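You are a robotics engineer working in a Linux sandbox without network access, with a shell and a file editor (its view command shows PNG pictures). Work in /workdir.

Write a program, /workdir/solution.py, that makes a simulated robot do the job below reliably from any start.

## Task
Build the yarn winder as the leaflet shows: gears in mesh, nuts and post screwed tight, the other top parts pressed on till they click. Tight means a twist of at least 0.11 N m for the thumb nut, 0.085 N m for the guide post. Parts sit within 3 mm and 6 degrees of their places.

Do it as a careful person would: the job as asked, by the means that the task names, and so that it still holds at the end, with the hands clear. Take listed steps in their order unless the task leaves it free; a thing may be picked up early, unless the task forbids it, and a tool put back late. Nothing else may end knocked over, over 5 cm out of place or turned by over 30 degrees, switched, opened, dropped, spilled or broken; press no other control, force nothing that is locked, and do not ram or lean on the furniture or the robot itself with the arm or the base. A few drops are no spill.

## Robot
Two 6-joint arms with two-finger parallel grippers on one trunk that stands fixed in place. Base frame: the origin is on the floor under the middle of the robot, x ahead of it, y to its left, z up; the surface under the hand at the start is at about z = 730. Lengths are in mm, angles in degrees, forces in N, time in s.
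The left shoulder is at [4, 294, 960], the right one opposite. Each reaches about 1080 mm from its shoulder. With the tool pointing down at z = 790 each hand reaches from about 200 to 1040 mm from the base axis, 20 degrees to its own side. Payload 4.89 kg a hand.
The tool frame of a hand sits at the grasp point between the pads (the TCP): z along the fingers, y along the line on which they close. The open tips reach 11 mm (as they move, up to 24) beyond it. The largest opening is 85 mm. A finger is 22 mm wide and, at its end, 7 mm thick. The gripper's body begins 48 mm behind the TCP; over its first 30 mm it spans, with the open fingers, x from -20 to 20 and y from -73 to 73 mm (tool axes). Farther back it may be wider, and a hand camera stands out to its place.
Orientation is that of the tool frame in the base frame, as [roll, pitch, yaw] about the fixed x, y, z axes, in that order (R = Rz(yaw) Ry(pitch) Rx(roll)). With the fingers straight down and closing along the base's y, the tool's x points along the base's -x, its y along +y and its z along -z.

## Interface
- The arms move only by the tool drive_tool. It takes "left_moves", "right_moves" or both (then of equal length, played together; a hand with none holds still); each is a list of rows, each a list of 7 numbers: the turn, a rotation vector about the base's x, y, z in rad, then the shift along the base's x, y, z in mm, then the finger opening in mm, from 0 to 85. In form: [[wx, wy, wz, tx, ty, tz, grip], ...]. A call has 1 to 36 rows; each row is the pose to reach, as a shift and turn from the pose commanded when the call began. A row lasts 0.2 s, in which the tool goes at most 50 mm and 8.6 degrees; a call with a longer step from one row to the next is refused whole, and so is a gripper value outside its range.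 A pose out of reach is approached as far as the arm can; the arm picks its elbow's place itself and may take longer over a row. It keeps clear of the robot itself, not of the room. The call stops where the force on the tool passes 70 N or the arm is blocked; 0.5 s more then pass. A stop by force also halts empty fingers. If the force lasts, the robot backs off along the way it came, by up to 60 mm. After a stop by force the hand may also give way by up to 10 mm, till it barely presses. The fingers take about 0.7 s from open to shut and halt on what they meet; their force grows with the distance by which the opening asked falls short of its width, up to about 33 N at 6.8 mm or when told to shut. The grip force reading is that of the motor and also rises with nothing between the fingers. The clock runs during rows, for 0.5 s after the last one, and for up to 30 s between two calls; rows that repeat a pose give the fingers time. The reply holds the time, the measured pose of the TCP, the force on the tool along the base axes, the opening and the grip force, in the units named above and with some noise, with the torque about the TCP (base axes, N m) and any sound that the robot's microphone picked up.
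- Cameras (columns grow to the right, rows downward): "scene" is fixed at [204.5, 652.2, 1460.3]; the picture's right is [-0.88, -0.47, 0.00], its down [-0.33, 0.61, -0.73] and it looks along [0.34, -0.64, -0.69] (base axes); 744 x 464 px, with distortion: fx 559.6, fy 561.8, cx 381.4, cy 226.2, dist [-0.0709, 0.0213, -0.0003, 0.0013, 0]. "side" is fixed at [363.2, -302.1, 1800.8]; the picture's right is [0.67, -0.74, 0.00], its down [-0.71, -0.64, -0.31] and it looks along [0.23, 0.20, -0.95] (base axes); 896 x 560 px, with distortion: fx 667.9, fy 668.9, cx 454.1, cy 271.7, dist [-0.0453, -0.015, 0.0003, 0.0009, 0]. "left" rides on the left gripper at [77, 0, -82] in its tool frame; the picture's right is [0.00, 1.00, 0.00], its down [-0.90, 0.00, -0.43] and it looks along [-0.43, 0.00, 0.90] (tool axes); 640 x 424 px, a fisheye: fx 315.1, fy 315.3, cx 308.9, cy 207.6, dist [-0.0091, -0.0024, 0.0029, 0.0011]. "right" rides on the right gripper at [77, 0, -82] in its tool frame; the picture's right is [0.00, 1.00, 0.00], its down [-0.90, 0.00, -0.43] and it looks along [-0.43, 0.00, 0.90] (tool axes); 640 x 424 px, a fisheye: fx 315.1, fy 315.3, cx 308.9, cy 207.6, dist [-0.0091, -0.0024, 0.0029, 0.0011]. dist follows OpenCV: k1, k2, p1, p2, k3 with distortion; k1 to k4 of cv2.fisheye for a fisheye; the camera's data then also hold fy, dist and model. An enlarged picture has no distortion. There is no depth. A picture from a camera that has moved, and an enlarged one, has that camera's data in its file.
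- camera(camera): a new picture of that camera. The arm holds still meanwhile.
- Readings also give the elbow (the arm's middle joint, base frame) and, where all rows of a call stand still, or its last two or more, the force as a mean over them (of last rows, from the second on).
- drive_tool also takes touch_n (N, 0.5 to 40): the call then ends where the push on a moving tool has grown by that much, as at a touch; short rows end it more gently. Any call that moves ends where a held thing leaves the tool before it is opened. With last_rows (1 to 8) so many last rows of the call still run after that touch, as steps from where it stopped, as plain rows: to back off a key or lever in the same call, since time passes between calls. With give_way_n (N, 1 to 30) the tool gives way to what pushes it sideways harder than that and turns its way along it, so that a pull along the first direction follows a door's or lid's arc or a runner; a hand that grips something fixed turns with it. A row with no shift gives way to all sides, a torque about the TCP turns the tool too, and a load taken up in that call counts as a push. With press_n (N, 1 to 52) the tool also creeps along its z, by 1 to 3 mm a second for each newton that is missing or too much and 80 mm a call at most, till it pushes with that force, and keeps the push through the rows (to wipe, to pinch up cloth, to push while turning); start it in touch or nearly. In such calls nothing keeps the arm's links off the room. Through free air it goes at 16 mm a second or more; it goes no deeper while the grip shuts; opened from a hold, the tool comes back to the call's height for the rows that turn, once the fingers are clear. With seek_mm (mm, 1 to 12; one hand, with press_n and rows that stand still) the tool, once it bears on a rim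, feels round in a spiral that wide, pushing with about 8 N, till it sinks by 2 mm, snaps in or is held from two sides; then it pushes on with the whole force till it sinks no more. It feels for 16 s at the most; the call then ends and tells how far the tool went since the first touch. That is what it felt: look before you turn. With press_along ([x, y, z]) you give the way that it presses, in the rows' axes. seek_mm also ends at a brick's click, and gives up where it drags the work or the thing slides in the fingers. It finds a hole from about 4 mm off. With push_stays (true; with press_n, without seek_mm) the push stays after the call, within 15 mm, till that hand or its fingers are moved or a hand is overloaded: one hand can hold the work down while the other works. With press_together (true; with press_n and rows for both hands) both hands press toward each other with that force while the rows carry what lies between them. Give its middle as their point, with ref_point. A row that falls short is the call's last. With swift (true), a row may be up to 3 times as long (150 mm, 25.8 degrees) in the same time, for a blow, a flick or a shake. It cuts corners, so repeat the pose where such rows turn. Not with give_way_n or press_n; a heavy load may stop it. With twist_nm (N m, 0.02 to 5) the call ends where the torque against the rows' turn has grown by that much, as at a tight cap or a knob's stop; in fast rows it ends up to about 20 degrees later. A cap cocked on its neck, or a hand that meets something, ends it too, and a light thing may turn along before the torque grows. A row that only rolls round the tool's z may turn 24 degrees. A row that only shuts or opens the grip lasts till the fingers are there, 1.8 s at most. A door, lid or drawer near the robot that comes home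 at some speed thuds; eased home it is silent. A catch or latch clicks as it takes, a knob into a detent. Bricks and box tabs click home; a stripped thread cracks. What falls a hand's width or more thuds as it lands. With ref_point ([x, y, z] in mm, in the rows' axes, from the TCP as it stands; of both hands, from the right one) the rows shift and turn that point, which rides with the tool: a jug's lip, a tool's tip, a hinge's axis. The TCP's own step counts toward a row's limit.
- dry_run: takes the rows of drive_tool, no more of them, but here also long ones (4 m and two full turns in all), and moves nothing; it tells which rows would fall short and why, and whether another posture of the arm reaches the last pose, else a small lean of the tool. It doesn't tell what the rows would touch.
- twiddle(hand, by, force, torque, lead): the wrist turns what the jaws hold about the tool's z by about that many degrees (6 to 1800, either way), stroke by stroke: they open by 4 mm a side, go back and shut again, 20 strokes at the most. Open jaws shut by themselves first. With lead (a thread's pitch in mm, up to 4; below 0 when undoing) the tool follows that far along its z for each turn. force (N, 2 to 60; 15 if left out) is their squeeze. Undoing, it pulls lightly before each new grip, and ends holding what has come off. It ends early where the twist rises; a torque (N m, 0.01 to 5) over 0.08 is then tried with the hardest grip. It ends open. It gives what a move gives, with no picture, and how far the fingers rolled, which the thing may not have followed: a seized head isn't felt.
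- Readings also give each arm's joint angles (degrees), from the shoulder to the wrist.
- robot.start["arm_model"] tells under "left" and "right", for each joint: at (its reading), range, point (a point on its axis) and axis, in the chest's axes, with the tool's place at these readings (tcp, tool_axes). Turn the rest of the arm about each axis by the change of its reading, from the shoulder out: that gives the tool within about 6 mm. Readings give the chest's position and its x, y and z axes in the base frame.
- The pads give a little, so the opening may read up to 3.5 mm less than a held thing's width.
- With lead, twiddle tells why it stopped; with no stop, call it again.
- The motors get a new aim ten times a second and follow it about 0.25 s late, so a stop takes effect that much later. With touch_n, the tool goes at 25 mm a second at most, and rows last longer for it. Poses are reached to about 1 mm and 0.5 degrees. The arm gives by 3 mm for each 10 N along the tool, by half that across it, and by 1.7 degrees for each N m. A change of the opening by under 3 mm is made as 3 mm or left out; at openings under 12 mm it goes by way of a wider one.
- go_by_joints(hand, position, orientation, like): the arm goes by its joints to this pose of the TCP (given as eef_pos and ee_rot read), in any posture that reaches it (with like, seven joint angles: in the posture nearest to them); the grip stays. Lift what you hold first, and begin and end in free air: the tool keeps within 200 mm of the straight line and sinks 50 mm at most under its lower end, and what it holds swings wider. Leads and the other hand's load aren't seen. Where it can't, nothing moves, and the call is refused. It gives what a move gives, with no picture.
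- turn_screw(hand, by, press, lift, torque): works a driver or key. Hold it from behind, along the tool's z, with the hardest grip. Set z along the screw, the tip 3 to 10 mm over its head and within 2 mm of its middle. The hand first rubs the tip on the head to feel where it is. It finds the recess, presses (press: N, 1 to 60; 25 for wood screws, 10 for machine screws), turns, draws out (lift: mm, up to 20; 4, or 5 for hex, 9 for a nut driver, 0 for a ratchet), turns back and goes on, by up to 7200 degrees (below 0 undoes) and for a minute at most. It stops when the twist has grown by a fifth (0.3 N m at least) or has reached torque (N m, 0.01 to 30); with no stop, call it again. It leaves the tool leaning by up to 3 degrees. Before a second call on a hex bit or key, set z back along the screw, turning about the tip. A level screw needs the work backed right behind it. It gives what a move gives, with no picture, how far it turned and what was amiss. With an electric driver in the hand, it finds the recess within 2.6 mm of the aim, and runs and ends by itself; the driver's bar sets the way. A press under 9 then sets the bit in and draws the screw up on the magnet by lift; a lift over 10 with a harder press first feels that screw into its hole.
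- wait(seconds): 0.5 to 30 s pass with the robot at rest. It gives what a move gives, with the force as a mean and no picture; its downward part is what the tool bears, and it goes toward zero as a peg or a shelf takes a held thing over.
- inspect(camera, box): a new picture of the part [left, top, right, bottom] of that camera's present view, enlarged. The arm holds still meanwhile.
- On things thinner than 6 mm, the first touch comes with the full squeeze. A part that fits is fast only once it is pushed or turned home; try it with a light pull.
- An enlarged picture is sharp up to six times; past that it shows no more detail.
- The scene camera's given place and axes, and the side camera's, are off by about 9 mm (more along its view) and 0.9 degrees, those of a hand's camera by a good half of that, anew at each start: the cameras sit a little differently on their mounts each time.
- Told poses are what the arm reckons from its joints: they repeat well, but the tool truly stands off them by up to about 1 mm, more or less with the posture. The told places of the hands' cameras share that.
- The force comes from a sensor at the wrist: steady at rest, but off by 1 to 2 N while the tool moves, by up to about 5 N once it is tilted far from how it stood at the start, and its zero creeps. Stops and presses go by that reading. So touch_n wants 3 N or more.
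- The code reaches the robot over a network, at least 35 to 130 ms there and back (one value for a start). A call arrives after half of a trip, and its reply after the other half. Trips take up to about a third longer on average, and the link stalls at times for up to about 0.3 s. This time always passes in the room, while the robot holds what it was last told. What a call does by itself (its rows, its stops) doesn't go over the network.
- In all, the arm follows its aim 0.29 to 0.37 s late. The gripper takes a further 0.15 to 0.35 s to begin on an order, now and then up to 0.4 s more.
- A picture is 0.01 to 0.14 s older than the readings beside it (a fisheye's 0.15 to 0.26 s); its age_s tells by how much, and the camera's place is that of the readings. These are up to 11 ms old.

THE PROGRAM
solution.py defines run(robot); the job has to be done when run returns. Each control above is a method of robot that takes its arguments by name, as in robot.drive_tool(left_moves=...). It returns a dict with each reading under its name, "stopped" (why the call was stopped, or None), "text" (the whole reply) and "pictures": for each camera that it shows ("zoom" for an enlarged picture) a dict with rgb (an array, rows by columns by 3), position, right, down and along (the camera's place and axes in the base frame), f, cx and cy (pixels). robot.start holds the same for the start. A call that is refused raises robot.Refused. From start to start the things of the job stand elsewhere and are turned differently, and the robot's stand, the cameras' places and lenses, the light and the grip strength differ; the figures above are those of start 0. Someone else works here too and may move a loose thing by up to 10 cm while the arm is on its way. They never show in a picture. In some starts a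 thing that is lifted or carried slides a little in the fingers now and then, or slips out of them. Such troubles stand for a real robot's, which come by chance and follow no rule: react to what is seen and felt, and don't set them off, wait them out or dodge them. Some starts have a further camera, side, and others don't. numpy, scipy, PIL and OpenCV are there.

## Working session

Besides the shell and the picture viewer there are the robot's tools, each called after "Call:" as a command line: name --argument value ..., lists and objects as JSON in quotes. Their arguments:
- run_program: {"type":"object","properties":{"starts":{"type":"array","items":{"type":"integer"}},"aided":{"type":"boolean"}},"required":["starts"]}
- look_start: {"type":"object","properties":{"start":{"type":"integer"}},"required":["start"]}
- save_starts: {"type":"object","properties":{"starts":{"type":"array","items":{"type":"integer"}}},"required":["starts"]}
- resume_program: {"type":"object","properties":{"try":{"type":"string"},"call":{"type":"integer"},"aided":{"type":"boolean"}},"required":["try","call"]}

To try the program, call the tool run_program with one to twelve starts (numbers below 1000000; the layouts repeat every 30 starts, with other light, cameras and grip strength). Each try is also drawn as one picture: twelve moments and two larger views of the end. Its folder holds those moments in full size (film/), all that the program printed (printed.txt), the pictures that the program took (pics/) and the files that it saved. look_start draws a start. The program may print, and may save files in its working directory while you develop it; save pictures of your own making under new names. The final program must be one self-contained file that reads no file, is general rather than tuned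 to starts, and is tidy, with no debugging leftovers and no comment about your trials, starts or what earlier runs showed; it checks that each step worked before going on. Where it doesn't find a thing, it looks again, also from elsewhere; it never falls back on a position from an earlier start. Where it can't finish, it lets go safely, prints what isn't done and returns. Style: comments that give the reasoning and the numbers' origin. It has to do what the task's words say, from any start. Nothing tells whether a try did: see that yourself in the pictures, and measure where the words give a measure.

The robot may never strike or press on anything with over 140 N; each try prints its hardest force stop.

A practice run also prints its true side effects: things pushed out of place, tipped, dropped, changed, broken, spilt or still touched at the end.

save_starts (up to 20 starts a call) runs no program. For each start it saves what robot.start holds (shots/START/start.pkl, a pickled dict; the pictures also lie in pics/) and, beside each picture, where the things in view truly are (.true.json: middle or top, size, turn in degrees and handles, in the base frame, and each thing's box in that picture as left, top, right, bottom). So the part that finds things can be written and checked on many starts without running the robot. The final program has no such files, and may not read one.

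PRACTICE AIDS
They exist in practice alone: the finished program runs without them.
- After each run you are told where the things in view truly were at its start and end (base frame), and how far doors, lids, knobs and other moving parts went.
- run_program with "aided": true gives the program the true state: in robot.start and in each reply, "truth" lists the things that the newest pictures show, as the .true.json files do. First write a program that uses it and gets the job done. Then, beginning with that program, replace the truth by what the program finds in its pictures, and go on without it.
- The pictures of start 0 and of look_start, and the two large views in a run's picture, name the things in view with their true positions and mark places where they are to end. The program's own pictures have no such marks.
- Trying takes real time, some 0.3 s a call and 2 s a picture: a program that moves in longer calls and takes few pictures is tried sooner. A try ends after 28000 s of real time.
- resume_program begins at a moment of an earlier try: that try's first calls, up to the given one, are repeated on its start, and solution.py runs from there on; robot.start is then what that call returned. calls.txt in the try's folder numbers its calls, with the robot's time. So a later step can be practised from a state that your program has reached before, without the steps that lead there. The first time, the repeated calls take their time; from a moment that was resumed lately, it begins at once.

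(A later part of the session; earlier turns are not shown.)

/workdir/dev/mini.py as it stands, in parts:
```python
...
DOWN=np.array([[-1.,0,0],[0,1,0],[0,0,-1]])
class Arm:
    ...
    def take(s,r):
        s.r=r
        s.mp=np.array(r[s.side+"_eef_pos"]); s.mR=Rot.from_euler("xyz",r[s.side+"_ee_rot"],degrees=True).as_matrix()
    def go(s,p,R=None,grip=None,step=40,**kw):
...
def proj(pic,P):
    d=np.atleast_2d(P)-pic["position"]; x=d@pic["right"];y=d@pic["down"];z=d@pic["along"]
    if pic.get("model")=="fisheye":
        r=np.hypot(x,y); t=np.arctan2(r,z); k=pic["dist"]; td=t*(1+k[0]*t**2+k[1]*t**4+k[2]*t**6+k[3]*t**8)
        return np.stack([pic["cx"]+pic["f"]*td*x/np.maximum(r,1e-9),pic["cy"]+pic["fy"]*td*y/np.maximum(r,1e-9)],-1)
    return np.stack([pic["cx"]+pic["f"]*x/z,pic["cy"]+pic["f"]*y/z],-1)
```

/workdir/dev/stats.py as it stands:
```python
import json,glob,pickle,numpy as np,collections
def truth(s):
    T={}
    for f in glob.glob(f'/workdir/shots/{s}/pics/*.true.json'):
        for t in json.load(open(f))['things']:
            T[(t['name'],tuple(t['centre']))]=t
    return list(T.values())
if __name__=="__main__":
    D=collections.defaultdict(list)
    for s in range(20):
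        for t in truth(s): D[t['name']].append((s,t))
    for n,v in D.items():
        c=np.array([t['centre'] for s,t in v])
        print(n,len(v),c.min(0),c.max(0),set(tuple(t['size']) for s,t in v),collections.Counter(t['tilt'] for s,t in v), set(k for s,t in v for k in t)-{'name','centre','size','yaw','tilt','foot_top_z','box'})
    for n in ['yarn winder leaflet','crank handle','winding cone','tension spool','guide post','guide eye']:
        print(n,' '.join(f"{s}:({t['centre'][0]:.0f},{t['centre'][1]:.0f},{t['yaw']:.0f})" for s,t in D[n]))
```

Call:
run_program --starts '[0]' --aided true

```text
start 0: the program ran to its end; ended at 155 s after 150 calls; force stops 0; side effects: winder leaflet is still touched; picture: runs/004_start0/film.png
truly, at the start (base frame, mm): gear spacer middle [609.0, -443.0, 735.0], turned 133.0 degrees; gear spacer middle [812.0, -411.0, 735.0], turned 45.0 degrees; gear spacer middle [550.0, -279.0, 735.0], turned 164.0 degrees; large gear middle [659.0, -246.0, 745.0], turned 26.0 degrees; middle gear middle [447.0, -79.0, 741.0], turned 4.0 degrees; small gear middle [765.0, -67.0, 755.0], turned -28.0 degrees; thumb nut middle [501.0, -12.0, 736.0], turned -32.0 degrees; thumb nut middle [583.0, 300.0, 736.0], turned -140.0 degrees; thumb nut middle [618.0, 397.0, 736.0], turned -115.0 degrees; crank handle middle [497.0, -189.0, 741.0], turned -105.0 degrees; yarn platter middle [606.0, 193.0, 738.0], turned 49.0 degrees; winding cone middle [450.0, 225.0, 752.0], turned -55.0 degrees; tension spool middle [920.0, -283.0, 741.0], turned -139.0 degrees; guide post middle [748.0, 134.0, 740.0], turned 129.0 degrees; guide eye middle [817.0, 295.0, 738.0], turned -145.0 degrees; yarn winder leaflet middle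 [917.0, -32.0, 863.0], turned -90.0 degrees
truly, at the end (base frame, mm): gear spacer middle [609.0, -443.0, 735.0], turned 133.0 degrees; gear spacer middle [812.0, -411.0, 735.0], turned 45.0 degrees; gear spacer middle [550.0, -279.0, 735.0], turned 164.0 degrees; large gear middle [659.0, -246.0, 745.0], turned 26.0 degrees; middle gear middle [447.0, -79.0, 741.0], turned 4.0 degrees; small gear middle [765.0, -67.0, 755.0], turned -28.0 degrees; thumb nut middle [501.0, -12.0, 736.0], turned -32.0 degrees; thumb nut middle [583.0, 300.0, 736.0], turned -140.0 degrees; thumb nut middle [618.0, 397.0, 736.0], turned -115.0 degrees; crank handle middle [497.0, -189.0, 741.0], turned -105.0 degrees; yarn platter middle [606.0, 193.0, 738.0], turned 49.0 degrees; winding cone middle [450.0, 225.0, 752.0], turned -55.0 degrees; tension spool middle [922.0, -298.0, 741.0], turned -150.0 degrees; guide post middle [698.0, 115.0, 740.0], turned 17.0 degrees; guide eye middle [817.0, 295.0, 738.0], turned -145.0 degrees; yarn winder leaflet middle [929.0, -47.0, 863.0], turned -83.0 degrees
7] [509.8 300.2 841.2] [0.09 0.2  0.14] [-2.3, 12.2, 0.0, 143.3, 180.2, 89.2, -2.0]
base_0_0 [574.3 -25.  927.9] [574.8 -24.8 927.4] [ 0.  -0.1  0.1] [25.6, 25.6, 0.0, 90.8, 116.5, 90.1, 25.5]
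base_60_0 [598.2 -66.3 927.9] [599.  -66.7 927.7] [0.19 0.12 0.  ] [21.2, 25.0, 0.0, 91.5, 116.5, 89.8, -38.9]
base_120_0 [645.8 -66.3 927.9] [646.3 -66.3 928. ] [ 0.04  0.14 -0.1 ] [19.8, 30.1, 0.0, 83.6, 113.6, 89.9, -100.1]
base_60_20 [630.3 -10.5 933.3] [630.7 -10.4 933.6] [-0.09  0.05 -0.1 ] [28.3, 42.7, 0.0, 59.3, 84.7, 100.3, -30.1]
base_0_20 [638.7 -25.  933.3] [638.7 -25.6 933. ] [ 0.   0.  -0.2] [20.8, 41.4, 0.0, 61.3, 84.0, 82.9, 19.9]
base_-60_0 [598.2  16.3 927.9] [598.3  15.9 927.5] [ 0.09  0.05 -0.1 ] [27.8, 31.1, 0.0, 82.1, 113.2, 89.9, 87.9]
base_-120_0 [645.8  16.3 927.9] [646.4  16.1 927.3] [ 0.1   0.17 -0.1 ] [26.0, 36.1, 0.0, 73.9, 109.9, 89.9, 146.2]
base_-60_20 [630.3 -39.5 933.3] [630.6 -39.4 933.6] [ 0.01 -0.21 -0.27] [15.5, 30.1, 0.0, 83.7, 108.9, 70.7, 74.9]
base_0_-15 [529.4 -25.  909.4] [529.7 -24.9 909.1] [ 0.19  0.1  -0.15] [30.4, 19.7, 0.0, 108.0, 140.7, 97.4, 29.8]
handle_top [ 530.2 -197.9  863.9] [ 530.1 -198.2  864. ] [ 0.09 -0.02  0.06] [6.0, 24.3, 0.0, 100.6, 100.9, 81.1, 19.0]
handle_side [ 426.5 -170.1  845.7] [ 426.9 -170.3  845.7] [-0.04  0.22 -0.04] [25.4, 11.0, 0.0, 140.6, 170.9, 105.8, 37.8]
middle_top [481.3 -79.  863.9] [481.1 -79.1 863.7] [-0.09  0.1  -0.16] [20.6, 27.1, 0.0, 96.3, 99.2, 81.2, 18.9]
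middle_side [374.  -79.  845.7] [373.7 -79.  845.5] [ 0.09 -0.   -0.16] [38.7, 12.9, 0.0, 138.3, 171.2, 105.4, 36.2]
spacer_top [ 584.3 -279.   857.9] [ 583.8 -278.9  857.8] [0.18 0.   0.01] [0.6, 29.4, 0.0, 93.1, 97.0, 89.5, 0.4]
spacer_side [ 477.  -279.   839.7] [ 477.  -279.6  839.6] [0.18 0.   0.08] [1.0, 10.2, 0.0, 147.1, 182.4, 90.2, 0.9]
large_top [ 693.3 -246.   867.9] [ 693.3 -246.3  867.8] [ 0.  -0.1  0. ] [3.1, 42.9, 0.0, 68.3, 85.8, 88.6, 2.8]
large_side [ 586.  -246.   849.7] [ 585.8 -246.3  849.4] [ 0.27  0.1  -0.07] [5.1, 19.5, 0.0, 128.9, 173.2, 91.9, 4.8]
small_top [743.1 -67.  880.7] [742.4 -67.  881.1] [ 0.1  0.1 -0. ] [17.3, 43.5, 0.0, 68.2, 111.7, 89.9, 17.2]
small_side [692.  -67.  859.7] [692.1 -67.  859.5] [-0.   0.2  0.1] [21.5, 35.2, 0.0, 97.9, 156.3, 98.8, 19.6]
spool_top [ 905.6 -266.5  866.7] [ 905.5 -265.5  878.8] [ 1.14 -2.06  0.71] [1.1, 56.9, 0.0, 44.3, 103.3, 88.9, 49.4]
spool_side [ 872.1 -227.9  845.7] [ 871.6 -228.1  845.7] [ 0.03 -0.34 -0.07] [10.1, 51.9, 0.0, 65.6, 131.3, 111.3, 56.7]
```

```bash
cd /workdir; python3 -c "
import pickle,numpy as np,cv2
D=pickle.load(open('runs/004_start0/data.pkl','rb'))
P={n:p for n,s,p,*_ in D if not n.startswith('base')}
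def sheet(names,f,w=4,sz=440):
    ims=[cv2.resize(P[n]['rgb'],(sz,sz),interpolation=cv2.INTER_AREA) for n in names]
    while len(ims)%w: ims.append(ims[0]*0)
    cv2.imwrite(f,np.vstack([np.hstack(ims[i:i+w]) for i in range(0,len(ims),w)])[...,::-1])
sheet(list(P)[:12],'/tmp/a.png');sheet(list(P)[12:],'/tmp/b.png')
print(list(P))
"; head -30 runs/004_start0/printed.txt | cut -c1-150 | head -20
```

```text
['cone_top', 'cone_side', 'platter_top', 'platter_side', 'post_top', 'post_side', 'eye_top', 'eye_side', 'nut_top', 'nut_side', 'handle_top', 'handle_side', 'middle_top', 'middle_side', 'spacer_top', 'spacer_side', 'large_top', 'large_side', 'small_top', 'small_side', 'spool_top', 'spool_side']
base_0_0 [574.3 -25.  927.9] [574.2 -24.9 928.5] [-0. -0.  0.] [29.5, 29.4, 0.0, 84.6, 114.0, 90.0, 29.5]
base_60_0 [598.2 -66.3 927.9] [598.2 -66.5 928.3] [0.1  0.17 0.1 ] [31.5, 35.4, 0.0, 74.9, 110.0, 90.0, 91.6]
base_120_0 [645.8 -66.3 927.9] [645.3 -66.6 928.4] [-0.09 -0.05  0.2 ] [29.6, 40.1, 0.0, 66.9, 107.1, 89.9, 149.7]
base_60_20 [630.3 -10.5 933.3] [630.5 -10.6 933.7] [-0.04  0.13  0.27] [19.5, 33.3, 0.0, 78.8, 108.3, 70.3, 79.1]
base_0_20 [638.7 -25.  933.3] [638.8 -25.  934.1] [0.28 0.1  0.1 ] [24.3, 45.8, 0.0, 53.4, 80.7, 82.1, 23.2]
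base_-60_0 [598.2  16.3 927.9] [598.7  16.3 928.3] [0.04 0.14 0.2 ] [25.4, 28.6, 0.0, 85.9, 114.4, 90.0, -34.4]
base_-120_0 [645.8  16.3 927.9] [645.3  16.3 927.8] [ 0.12 -0.19  0.2 ] [23.8, 33.4, 0.0, 78.4, 111.9, 90.2, -96.0]
base_-60_20 [630.3 -39.5 933.3] [630.3 -39.6 933.7] [ 0.04  0.13 -0.07] [31.5, 48.0, 0.0, 49.7, 79.8, 99.4, -27.1]
base_0_-15 [529.4 -25.  909.4] [529.9 -25.2 909.9] [ 0.19 -0.   -0.05] [34.8, 23.8, 0.0, 101.6, 137.6, 98.6, 33.8]
cone_top [478.1 244.7 874.9] [478.1 244.3 875.8] [-0.04  0.22 -0.14] [-2.1, 13.4, 0.0, 114.7, 106.1, 76.5, 30.1]
cone_side [390.2 183.1 856.7] [390.1 183.  857.3] [0.28 0.07 0.03] [29.9, 6.0, 0.0, 140.0, 157.1, 112.6, 62.6]
platter_top [640.3 193.  860.9] [640.3 193.3 861.2] [0. 0. 0.] [7.6, 38.5, 0.0, 77.2, 90.4, 86.7, 6.9]
platter_side [533.  193.  842.7] [533.  192.9 843.2] [-0.   0.1  0.2] [13.6, 18.1, 0.0, 132.7, 175.0, 95.7, 12.5]
post_top [774.7 155.6 862.9] [774.7 156.  863.5] [-0.06  0.08 -0.2 ] [4.6, 52.5, 0.0, 52.9, 86.1, 72.7, 40.5]
post_side [691.3  88.1 844.7] [691.3  88.2 845.4] [ 0.06 -0.08 -0.1 ] [24.3, 38.5, 0.0, 90.9, 141.3, 112.2, 60.8]
eye_top [836.7 266.9 860.9] [835.9 267.  861.3] [-0.05  0.07  0.04] [7.0, 61.9, 0.0, 35.4, 79.5, 108.6, -45.0]
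eye_side [775.1 354.8 842.7] [775.  355.1 842.9] [-0.08 -0.06  0.2 ] [-13.4, 35.9, 0.0, 95.4, 141.2, 66.8, -66.3]
nut_top [617.3 300.  858.9] [617.2 300.1 859.5] [0.  0.  0.1] [-1.3, 32.6, 0.0, 87.6, 94.7, 90.5, -1.1]
nut_side [510.  300.  840.7] [509.8 300.2 841.2] [0.09 0.2  0.14] [-2.3, 12.2, 0.0, 143.3, 180.2, 89.2, -2.0]
base_0_0 [574.3 -25.  927.9] [574.8 -24.8 927.4] [ 0.  -0.1  0.1] [25.6, 25.6, 0.0, 90.8, 116.5, 90.1, 25.5]
```

View /tmp/a.png

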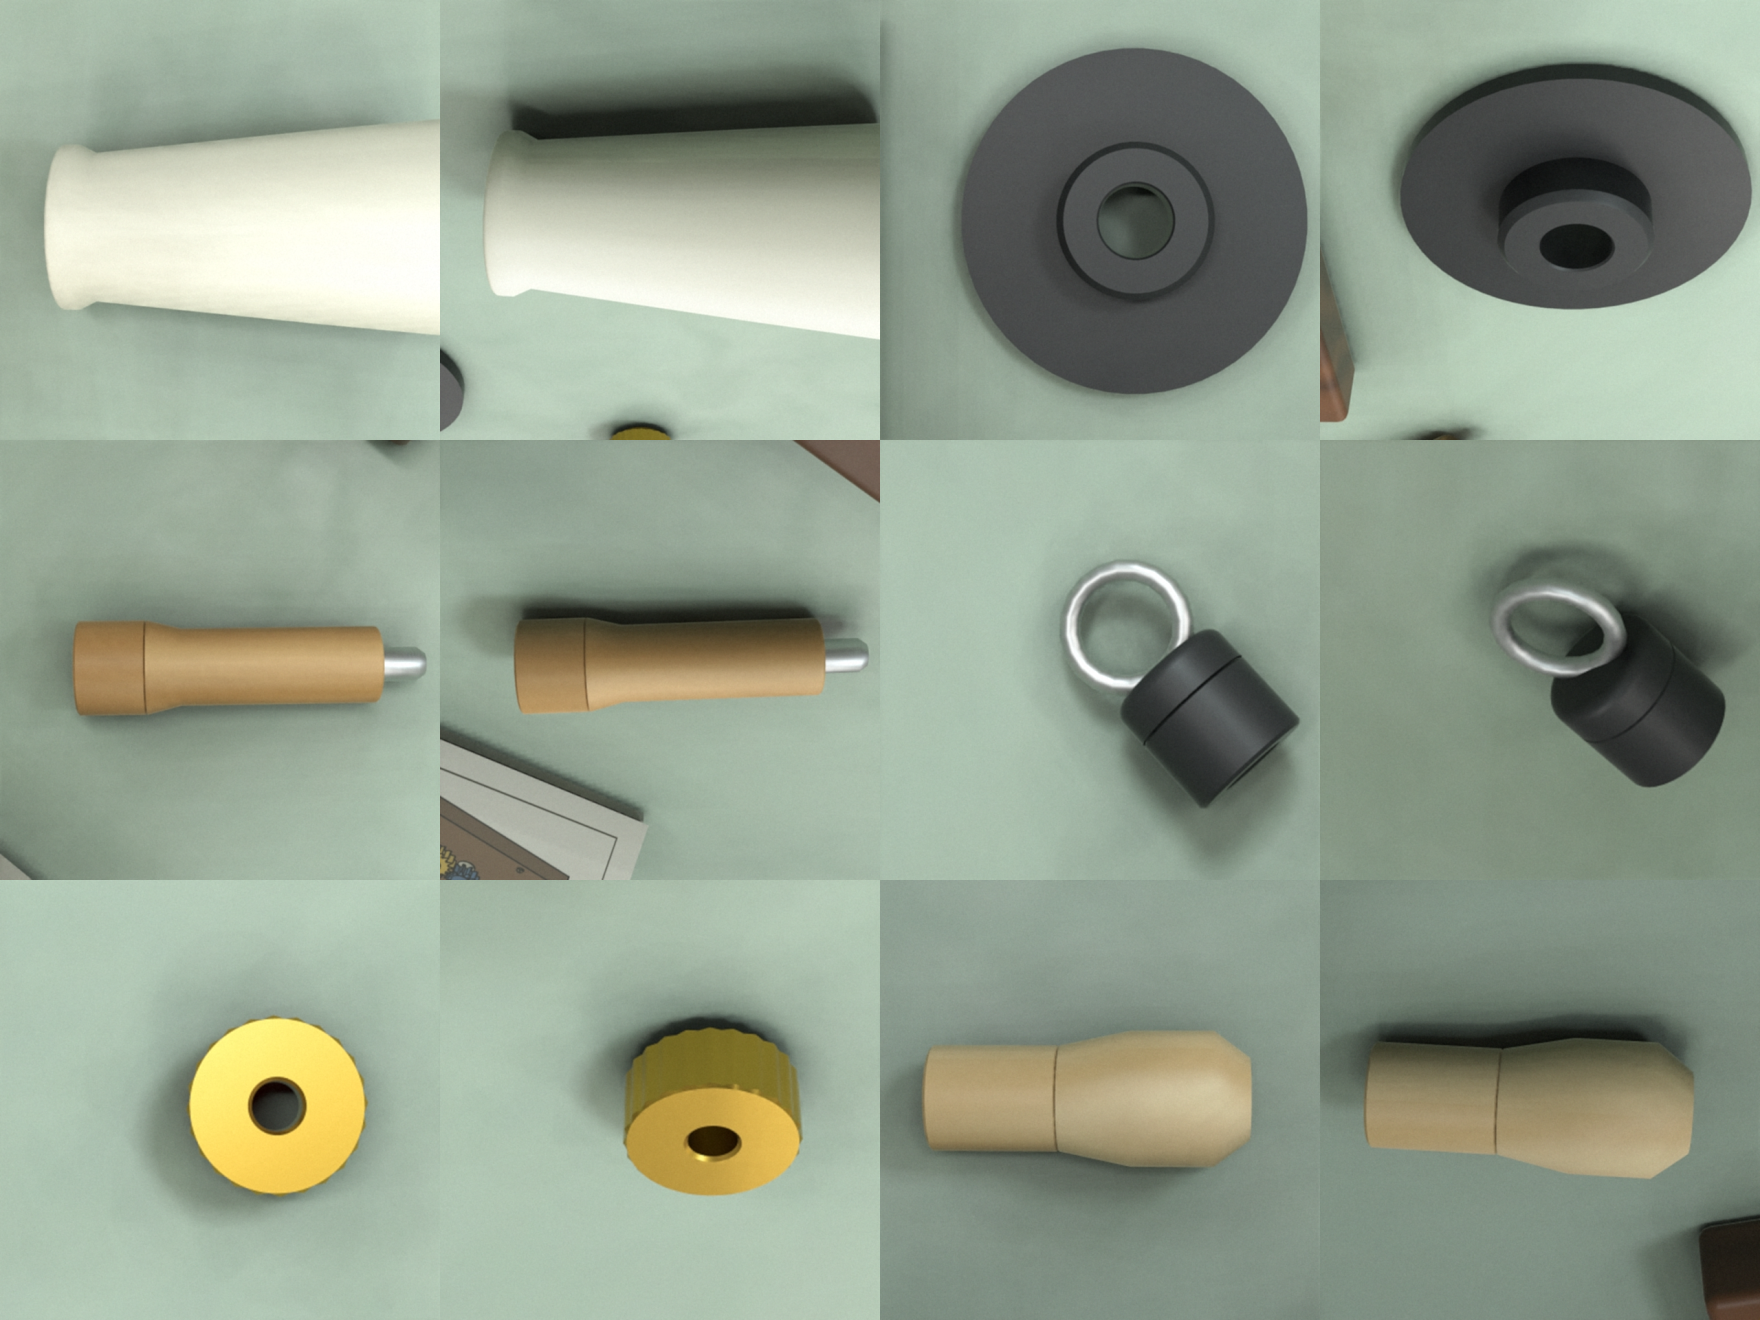

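View /tmp/b.png

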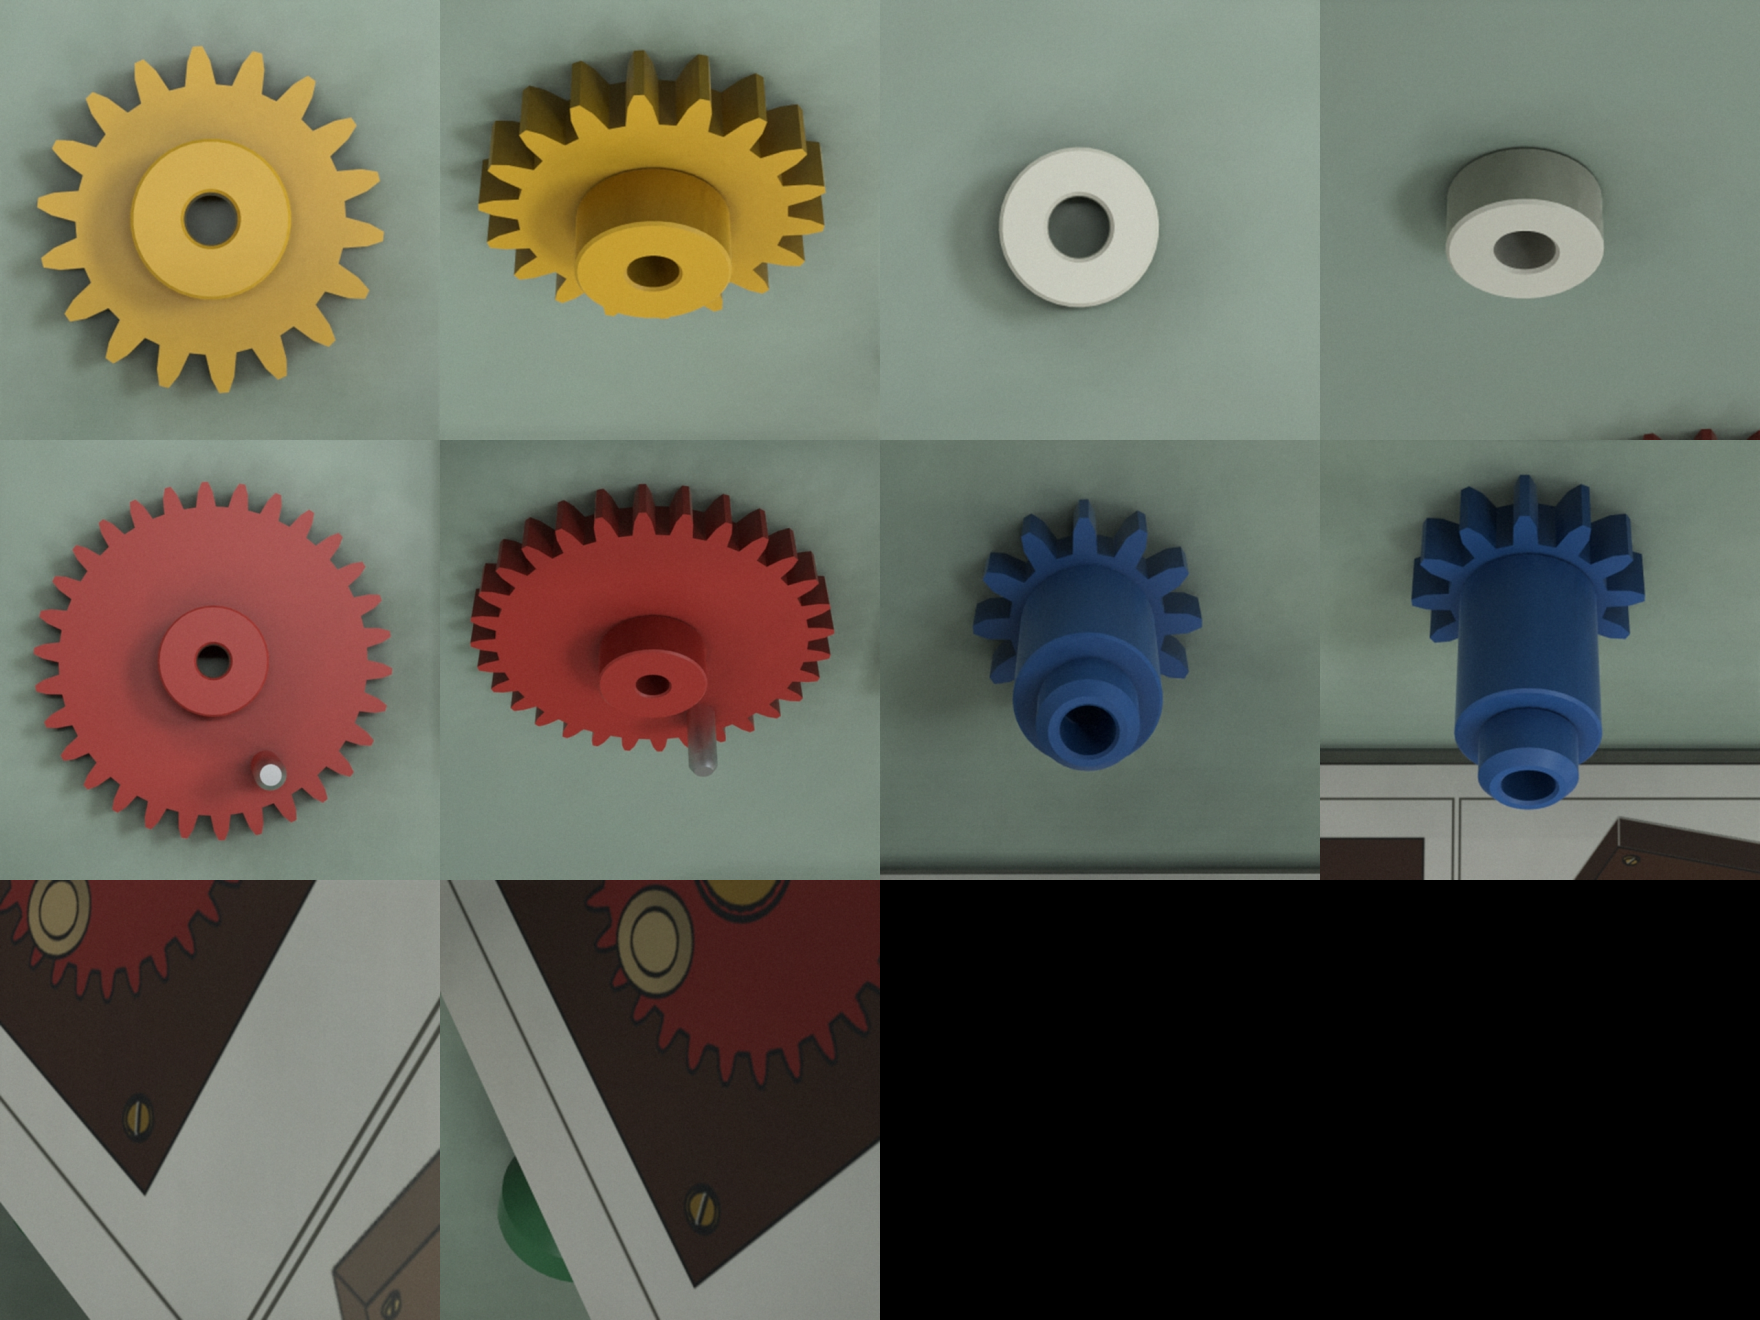

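```bash
cd /workdir; python3 -c "
import pickle,numpy as np,cv2
D=pickle.load(open('runs/004_start0/data.pkl','rb'))
P={(n,s):p for n,s,p,*_ in D}
a=np.hstack([P[k]['rgb'] for k in [('base_0_0','left'),('base_60_20','right')]])
b=np.hstack([P[k]['rgb'] for k in [('base_0_0_full','left'),('base_120_0_full','right')]])
cv2.imwrite('/tmp/a.png',np.vstack([a,b])[...,::-1])
for k in [('base_0_0','left'),('nut_top','left'),('base_0_0_full','left')]: print({a:b for a,b in P[k].items() if a!='rgb'})
"
```

```text
{'position': array([ 497.8,  -25.1, 1010.2]), 'right': array([-0.0013,  1.    ,  0.001 ]), 'down': array([9.030e-01, 7.000e-04, 4.297e-01]), 'along': array([ 0.4297,  0.0015, -0.903 ]), 'f': 490.9, 'cx': 319.6, 'cy': 321.4, 'age_s': 0.226}
{'position': array([583.2, 300.1, 966.4]), 'right': array([-0.0024,  1.    , -0.    ]), 'down': array([1.0e+00, 2.4e-03, 3.0e-04]), 'along': array([ 3.e-04, -0.e+00, -1.e+00]), 'f': 2387.5, 'cx': 318.8, 'cy': 324.1, 'age_s': 0.226}
{'position': array([ 497.8,  -25.1, 1010.2]), 'right': array([-0.0013,  1.    ,  0.001 ]), 'down': array([9.030e-01, 8.000e-04, 4.297e-01]), 'along': array([ 0.4297,  0.0014, -0.903 ]), 'f': 315.1, 'cx': 308.9, 'cy': 207.6, 'fy': 315.3, 'dist': array([-0.0091, -0.0024,  0.0029,  0.0011]), 'model': 'fisheye', 'age_s': 0.249}
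```

View /tmp/a.png

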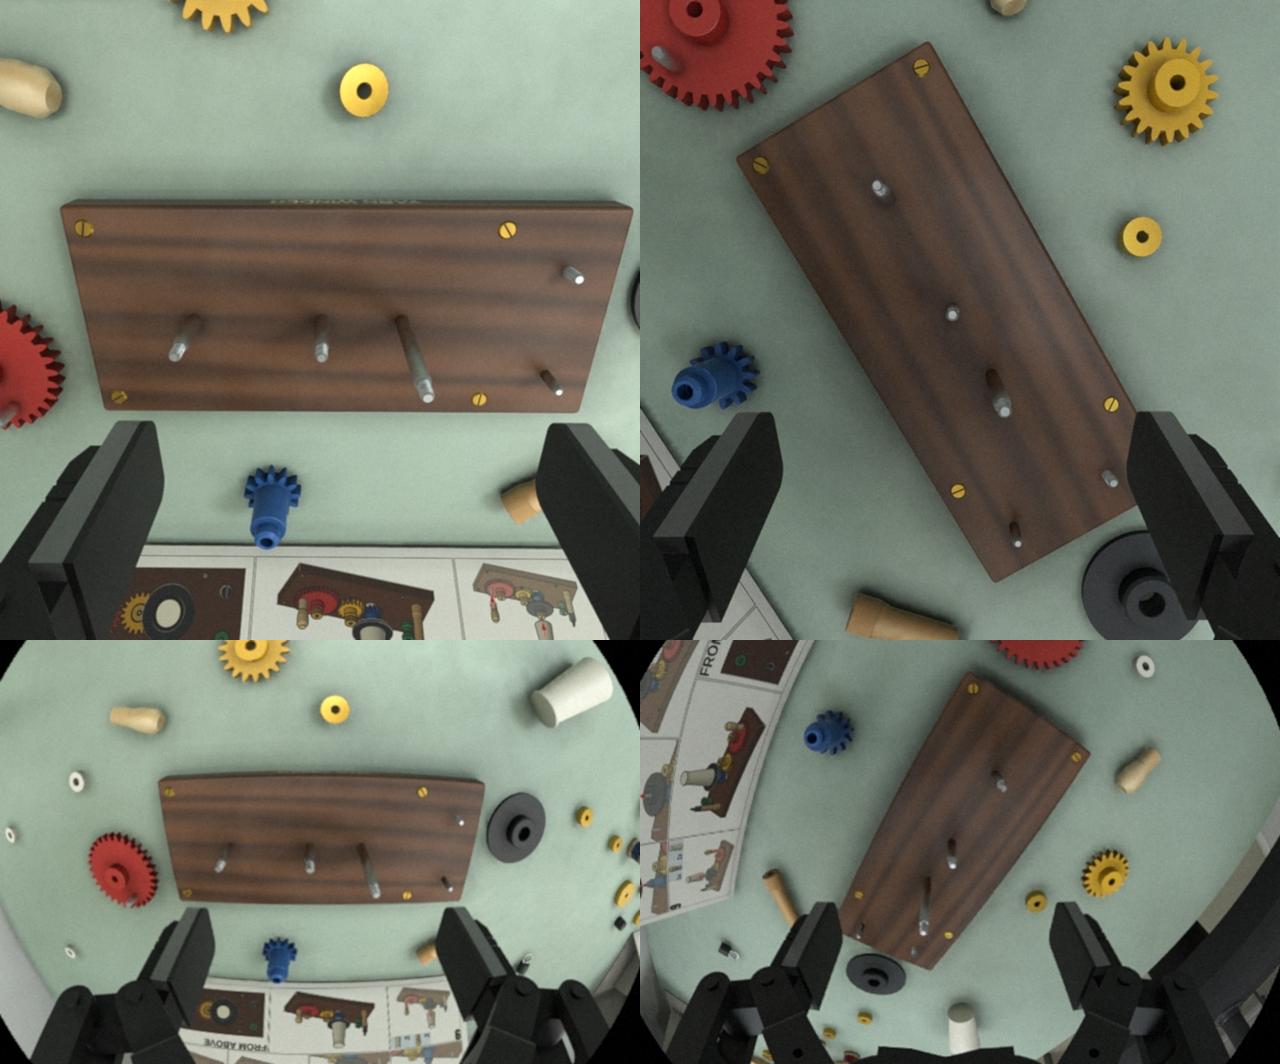

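```bash
cd /workdir; cat > dev/cal0.py <<'E'
import pickle,numpy as np,cv2,sys
from scipy.spatial.transform import Rotation as Rot
from scipy.optimize import least_squares
sys.path.insert(0,'dev')
from mini import proj
D=pickle.load(open('runs/004_start0/data.pkl','rb'))
def camR(p):
    M=np.stack([p['right'],p['down'],p['along']],1);u,s,v=np.linalg.svd(M);return u@v
def back(p,uv,z):
    d=camR(p)@np.array([(uv[0]-p['cx'])/p['f'],(uv[1]-p['cy'])/p['f'],1]);return p['position']+d*(z-p['position'][2])/d[2]
p=D[1][2]
S=np.array([back(p,uv,750) for uv in [(84,228),(508,230),(119,397),(479,399)]]);print(S)
def screw(p,P,z=750):
    g=np.arange(-18,18.01,.25);X,Y=np.meshgrid(g,g,indexing='ij')
    Q=np.stack([P[0]+X,P[1]+Y,X*0+z],-1).reshape(-1,3);uv=proj(p,Q).reshape(*X.shape,2).astype(np.float32)
    im=cv2.remap(p['rgb'],uv[...,0],uv[...,1],1).astype(np.float32)
    y=(im[...,1]-im[...,2])/(im.sum(-1)+30)
    y=np.clip(y,0.03,0.2)
    k=np.arange(-7,7.01,.25);r=np.hypot(*np.meshgrid(k,k));T=np.clip((4.7-r)/.6+.5,0,1).astype(np.float32)
    m=cv2.matchTemplate(y,T,cv2.TM_CCOEFF_NORMED);i,j=np.unravel_index(m.argmax(),m.shape)
    if m.max()<.75 or min(i,j)==0 or max(i,j)==m.shape[0]-1: return None
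    di=.5*(m[i-1,j]-m[i+1,j])/(m[i-1,j]-2*m[i,j]+m[i+1,j]);dj=.5*(m[i,j-1]-m[i,j+1])/(m[i,j-1]-2*m[i,j]+m[i,j+1])
    return proj(p,[P[0]-11+.25*(i+di),P[1]-11+.25*(j+dj),z])[0]
for side in('left','right'):
  for full in (0,1):
   for sel in ('all','yaw'):
    obs=[]
    for n,s,p,mp,mR,q in D:
        if s==side and n.startswith('base') and ('full' in n)==full and (sel=='all' or n.split('_')[2]=='0'):
            for k in range(4):
                uv=screw(p,S[k])
                if uv is not None: obs.append((p,k,uv,n))
    def res(x):
        o=[]
        for p,k,uv,n in obs:
            R=camR(p);R2=R@Rot.from_rotvec(x[3:6]).as_matrix()
            q=dict(p,position=p['position']+R@x[:3],right=R2[:,0],down=R2[:,1],along=R2[:,2])
            o.append(proj(q,x[6+3*k:9+3*k])[0]-uv)
        return np.r_[np.ravel(o),x[:3]*.01]
    r=least_squares(res,np.r_[np.zeros(6),S.ravel()],x_scale=np.r_[1,1,1,.01,.01,.01,np.ones(12)])
    print(side,full,sel,len(obs),'rms',r.fun.std().round(3),r.x[:3].round(2),np.degrees(r.x[3:6]).round(3),r.x[6:].round(2).tolist())
for n,s,p,mp,mR,q in D[:40:6]:
    print(s,(mR.T@(p['position']-mp)).round(2),Rot.from_matrix(mR.T@camR(p)).as_euler('xyz',degrees=True).round(2))
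E
python3 dev/cal0.py
```

```text
[[ 566.07148574 -151.497107    750.        ]
 [ 566.93428724   76.88707195  750.        ]
 [ 674.72489676 -151.60524927  750.        ]
 [ 676.10783954   76.61611859  750.        ]]
left 0 all 26 rms 0.203 [ -6.84  -0.06 -12.35] [ 0.042 -0.309 -0.796] [565.07, -167.17, 749.75, 562.6, 70.78, 749.79, 678.23, -165.9, 749.85, 675.61, 71.96, 749.89]
left 0 yaw 11 rms 0.199 [ -9.22 -10.13  -2.86] [ 0.073  0.086 -1.536] [564.87, -173.72, 725.48, 558.68, 73.74, 726.29, 682.6, -170.76, 725.67, 676.05, 76.62, 726.3]
left 1 all 27 rms 0.307 [ -6.53  -1.05 -12.6 ] [-0.213 -0.306 -0.739] [565.17, -167.37, 748.75, 562.73, 70.87, 749.51, 677.92, -166.11, 750.36, 675.82, 71.93, 749.88]
left 1 yaw 12 rms 0.34 [  0.81 -14.56  -4.3 ] [-0.083 -1.713  3.175] [550.71, -172.68, 714.23, 566.09, 81.68, 718.52, 670.29, -179.69, 717.88, 686.78, 74.04, 718.0]
right 0 all 20 rms 0.238 [ -0.35   0.89 -31.84] [-0.069  0.568 -0.529] [564.72, -171.39, 751.31, -974.29, -163.34, -2598.76, 681.22, -169.74, 751.67, 677.99, 75.28, 751.98]
right 0 yaw 13 rms 0.215 [ -8.41  -7.22 -10.56] [-0.065  2.026 -3.454] [573.69, -172.64, 732.07, -1028.35, -271.05, -2770.11, 688.56, -164.51, 732.33, 671.57, 77.09, 732.61]
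right 1 all 20 rms 0.195 [  0.17   1.07 -19.4 ] [-0.119  0.571 -0.549] [567.03, -165.66, 751.06, -154.95, -38.48, -814.0, 678.87, -163.94, 751.67, 675.75, 71.36, 751.93]
right 1 yaw 13 rms 0.141 [-3.86 -8.1  -4.4 ] [-0.127  1.299 -1.86 ] [569.96, -168.87, 730.04, 588.86, 74.92, 792.54, 683.24, -164.35, 730.6, 673.83, 74.11, 730.59]
left [ 76.4  -0.2 -81.7] [-2.545e+01  6.000e-02  8.992e+01]
left [ 77.04  -0.36 -81.7 ] [-2.552e+01 -5.000e-02  8.997e+01]
left [ 76.86   0.65 -81.63] [-2.549e+01 -3.000e-02  8.994e+01]
left [ 76.61  -0.37 -81.88] [-2.548e+01 -3.000e-02  8.998e+01]
left [ 76.63   0.41 -81.89] [-2.544e+01 -3.000e-02  8.997e+01]
right [ 75.99  -1.06 -81.04] [-2.549e+01  3.000e-02  8.990e+01]
right [ 75.75   0.55 -81.51] [-2.551e+01  4.000e-02  8.997e+01]
```

```bash
cd /workdir; python3 - <<'E'
s=open('dev/cal0.py').read()
s=s.replace(";print(S)",";S=np.array([[565.07, -167.17, 750], [562.6, 70.78, 750], [678.23, -165.9, 750], [675.61, 71.96, 750]])")
s=s.replace("np.arange(-18,18.01,.25)","np.arange(-28,28.01,.25)").replace("-11+.25","-21+.25").replace("<.75","<.7")
s=s.replace("for sel in ('all','yaw')","for sel in ('all','f')").replace("(sel=='all' or n.split('_')[2]=='0')","1")
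s=s.replace("along=R2[:,2])","along=R2[:,2],f=p['f']*(1+x[18]),fy=p.get('fy',0)*(1+x[18]))").replace("x[:3]*.01]","x[:3]*.01,x[18]*(1e4 if sel=='all' else 1)]").replace("S.ravel()]","S.ravel(),0]").replace("np.ones(12)]","np.ones(12),.01]").replace("r.x[6:].round(2).tolist()","r.x[6:18].round(2).tolist(),r.x[18].round(4)")
s=s[:s.index("for n,s,p,mp,mR,q in D[:40:6]")]
s+='''
for n,s,p,mp,mR,q in D:
    if 'full' not in n: print(s,n,(p['position']-mp-camR(p)@Rot.from_euler('xyz',[-25.5,0,90],degrees=True).inv().apply([76.5,0,-81.7])).round(1),end='; ')
'''
open('dev/cal0.py','w').write(s)
E
python3 dev/cal0.py
```

```text
left 0 all 33 rms 0.224 [ -7.37   0.41 -32.29] [ 0.119 -0.297 -0.64 ] [560.98, -176.5, 749.68, 558.96, 77.2, 750.12, 681.7, -175.5, 749.55, 679.51, 78.16, 750.05] -0.0
left 0 f 33 rms 0.223 [ -7.39   0.55 -30.32] [ 0.143 -0.289 -0.657] [561.27, -175.93, 749.76, 559.17, 76.79, 750.17, 681.51, -174.9, 749.63, 679.26, 77.8, 750.09] -0.0026
left 1 all 34 rms 0.309 [ -6.21   0.03 -16.52] [-0.027 -0.362 -0.599] [563.99, -168.88, 749.39, 562.28, 72.25, 749.86, 678.68, -168.22, 749.61, 676.85, 73.04, 749.97] -0.0
left 1 f 34 rms 0.306 [ -6.29   0.41 -13.6 ] [ 0.04  -0.349 -0.641] [564.13, -168.82, 749.59, 562.25, 72.1, 750.02, 678.74, -168.1, 749.79, 676.71, 73.0, 750.08] -0.0086
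right 0 all 35 rms 0.227 [ -0.19   0.64 -35.42] [-0.091  0.536 -0.392] [563.64, -173.01, 751.04, 560.97, 75.17, 751.3, 681.54, -171.64, 751.39, 678.92, 76.42, 751.4] -0.0
right 0 f 35 rms 0.224 [ -0.26   0.85 -35.99] [-0.056  0.552 -0.419] [563.4, -173.78, 751.18, 560.58, 75.65, 751.4, 681.89, -172.36, 751.52, 679.16, 76.98, 751.48] -0.0038
right 1 all 35 rms 0.184 [  0.38   0.8  -25.82] [-0.148  0.528 -0.31 ] [565.18, -168.47, 750.82, 563.09, 72.31, 751.1, 679.44, -167.21, 751.43, 677.4, 73.33, 751.28] -0.0
right 1 f 35 rms 0.182 [  0.32   1.   -25.9 ] [-0.115  0.543 -0.333] [564.96, -169.19, 750.93, 562.76, 72.73, 751.19, 679.77, -167.88, 751.55, 677.61, 73.82, 751.35] -0.0044
left base_0_0 [ 0.  -0.  -0.1]; left base_60_0 [ 0.1 -0.5  0.1]; left base_120_0 [ 0.9 -0.8 -0.1]; left base_60_20 [ 0.1 -0.6  0.3]; left base_0_20 [ 0.  -0.1  0.2]; left base_-60_0 [ 0.2 -0.  -0.3]; left base_-120_0 [ 0.8 -0.  -0.1]; left base_-60_20 [0.2 0.3 0. ]; left base_0_-15 [-0.   0.1 -0.3]; left cone_top [ 0.2 -0.4  0.2]; left cone_side [ 0.2 -0.4 -0.1]; left platter_top [ 0.1 -0.3  0.2]; left platter_side [ 0.3 -0.1 -0.1]; left post_top [ 0.4 -0.6  0.2]; left post_side [ 0.1 -0.2  0.1]; left eye_top [0.2 0.4 0.2]; left eye_side [ 0.2  0.3 -0.1]; left nut_top [-0.1  0.1  0.2]; left nut_side [ 0.5  0.1 -0.2]; right base_0_0 [ 1.   0.2 -0.9]; right base_60_0 [ 1.  -0.  -0.7]; right base_120_0 [ 1.3 -0.1 -0.7]; right base_60_20 [ 1.1 -0.4 -0.6]; right base_0_20 [ 0.7  0.6 -0.4]; right base_-60_0 [ 1.2  0.7 -0.5]; right base_-120_0 [ 1.3  0.6 -0.5]; right base_-60_20 [ 1.2  0.8 -0.6]; right base_0_-15 [ 0.9  0.2 -1. ]; right handle_top [ 0.9  0.4 -0.5]; right handle_side [ 1.   0.5 -0.6]; right middle_top [ 0.9  0.4 -0.5]; right middle_side [ 1.1  0.2 -0.4]; right spacer_top [ 0.9  0.3 -0.6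]; right spacer_side [ 1.2  0.4 -0.8]; right large_top [ 0.9  0.5 -0.5]; right large_side [ 1.1  0.1 -1. ]; right small_top [ 1.1  0.1 -0.8]; right small_side [ 1.1  0.3 -1. ]; right spool_top [ 1.1  0.7 -0.6]; right spool_side [ 1.   0.3 -0.9]; 
```

```bash
cd /workdir
cat dev/mini.py > solution.py; cat >> solution.py <<'E'
def Rz(a): return Rot.from_euler("z",a,degrees=True).as_matrix()
def Ry(a): return Rot.from_euler("y",a,degrees=True).as_matrix()
def Rx(a): return Rot.from_euler("x",a,degrees=True).as_matrix()
CAM=np.array([77,0,-82.]); AL=np.array([-.43,0,.903])
def run(robot):
    L=Arm(robot,"left"); Rr=Arm(robot,"right"); out=[]
    def look(A,t,R,dist,half,name,full=False):
        cam=np.array(t,float)-R@AL*dist
        p=cam-R@CAM
        A.go(p,R); r=robot.wait(seconds=0.5); A.take(r)
        if full: out.append((name+"_full",A.side,robot.camera(camera=A.side)["pictures"][A.side],A.mp,A.mR,r[A.side+"_joint angles"]))
        if half: out.append((name,A.side,robot.inspect(camera=A.side,box=[309-half,207-half,309+half,207+half])["pictures"]["zoom"],A.mp,A.mR,r[A.side+"_joint angles"]))
    b=np.array([662,-25,750.])
    for A in (L,Rr):
        for yaw,tilt,d,off in [(0,0,240,(-20,0)),(0,10,400,(-30,0)),(90,15,300,(-20,0)),(120,0,260,(-20,-20)),(-90,15,300,(-20,0)),(-120,0,260,(-20,20)),(0,25,280,(-20,0)),(0,-15,300,(0,0))]:
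            look(A,b+[*off,0],Rz(yaw)@Ry(tilt)@DOWN,d,int(min(200,315*np.arctan(165/d))),f"base_{yaw}_{tilt}",True)
        if A is L:
            for n,t,h in [("pins_a",[662,-60,775],80),("pins_b",[662,10,785],70),("pins_c",[662,95,760],70)]:
                look(A,t,Ry(-30)@DOWN,260,h,n+"_side")
                look(A,t,Ry(25)@DOWN,260,h,n+"_top")
            A.go(A.p+[0,0,40])
            look(A,[507,234,752],Rz(50)@Ry(25.5)@DOWN,260,80,"cone_top")
            look(A,[515,225,752],Rz(95)@Ry(-25)@DOWN,260,80,"cone_side")
            look(A,[522,220,752],Rz(140)@Ry(-10)@DOWN,260,60,"cone_end")
            A.go(A.p+[0,0,40])
            look(A,[517,95,742],Rz(-10)@Ry(0)@DOWN,260,60,"post_x")
            look(A,[517,95,742],Rz(-90)@Ry(-25)@DOWN,240,36,"post_end")
            A.go(A.p+[0,0,40])
            A.go([430,60,800],DOWN)
            for w in (85,70,55,40,30,20,10,0):
                A.go([430,60,765],DOWN,grip=w); A.go([430,60,765],DOWN); r0=robot.wait(seconds=0.5)
                r=A.go([430,60,735],DOWN,touch_n=4,step=2); A.p=A.mp.copy()
                print(w,r["left_gripper_width"],r["left_eef_pos"],r["left_wrist_force"],r["stopped"])
                A.go([430,60,765],DOWN)
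            print(r["text"])
            A.go([430,60,800],DOWN,grip=85)
            A.go([480,300,1000],DOWN)
    A=Rr
    for n,t,yaw,h in [("spool",[571,-365,741],23,36)]:
        look(A,t,Rz(yaw)@Ry(25.5)@DOWN,230,h,n+"_top")
        look(A,t,Rz(yaw-60)@Ry(-20)@DOWN,230,h,n+"_side")
    look(A,[478,-385,741],Rz(-60)@Ry(-20)@DOWN,230,50,"handle_end")
    A.go([500,-380,1000],DOWN)
    # gripper outline, seen by the left hand from the side
    A.go([600,-200,1020],DOWN)
    RL=Rz(-90)@Ry(-60)@DOWN
    for yaw,w in [(0,85),(90,85),(90,30),(90,0)]:
        A.go([600,-200,1020],Rz(yaw)@DOWN,grip=w); A.go(A.p); A.take(robot.wait(seconds=1))
        look(L,[600,-200,1090],RL,450,100,f"grip_{yaw}_{w}",True)
        out[-1]=out[-1]+((A.mp,A.mR),)
    pickle.dump(out,open("data.pkl","wb"))
E
python3 - <<'E'
import sys;sys.path.insert(0,'/workdir/dev')
from stats import truth
print([(t['name'],t['centre']) for t in truth(1)])
E
```

```text
[('gear spacer', [748.0, -109.0, 735.0]), ('gear spacer', [715.0, -182.0, 735.0]), ('gear spacer', [869.0, -218.0, 735.0]), ('large gear', [686.0, -282.0, 745.0]), ('middle gear', [559.0, -163.0, 741.0]), ('small gear', [752.0, -419.0, 755.0]), ('thumb nut', [892.0, 317.0, 736.0]), ('thumb nut', [766.0, 230.0, 736.0]), ('thumb nut', [815.0, 377.0, 736.0]), ('crank handle', [478.0, -385.0, 741.0]), ('yarn platter', [785.0, 123.0, 738.0]), ('winding cone', [507.0, 234.0, 752.0]), ('tension spool', [571.0, -365.0, 741.0]), ('guide post', [517.0, 60.0, 740.0]), ('guide eye', [622.0, 216.0, 738.0]), ('braiding bobbin', [605.0, 467.0, 748.0])]
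```

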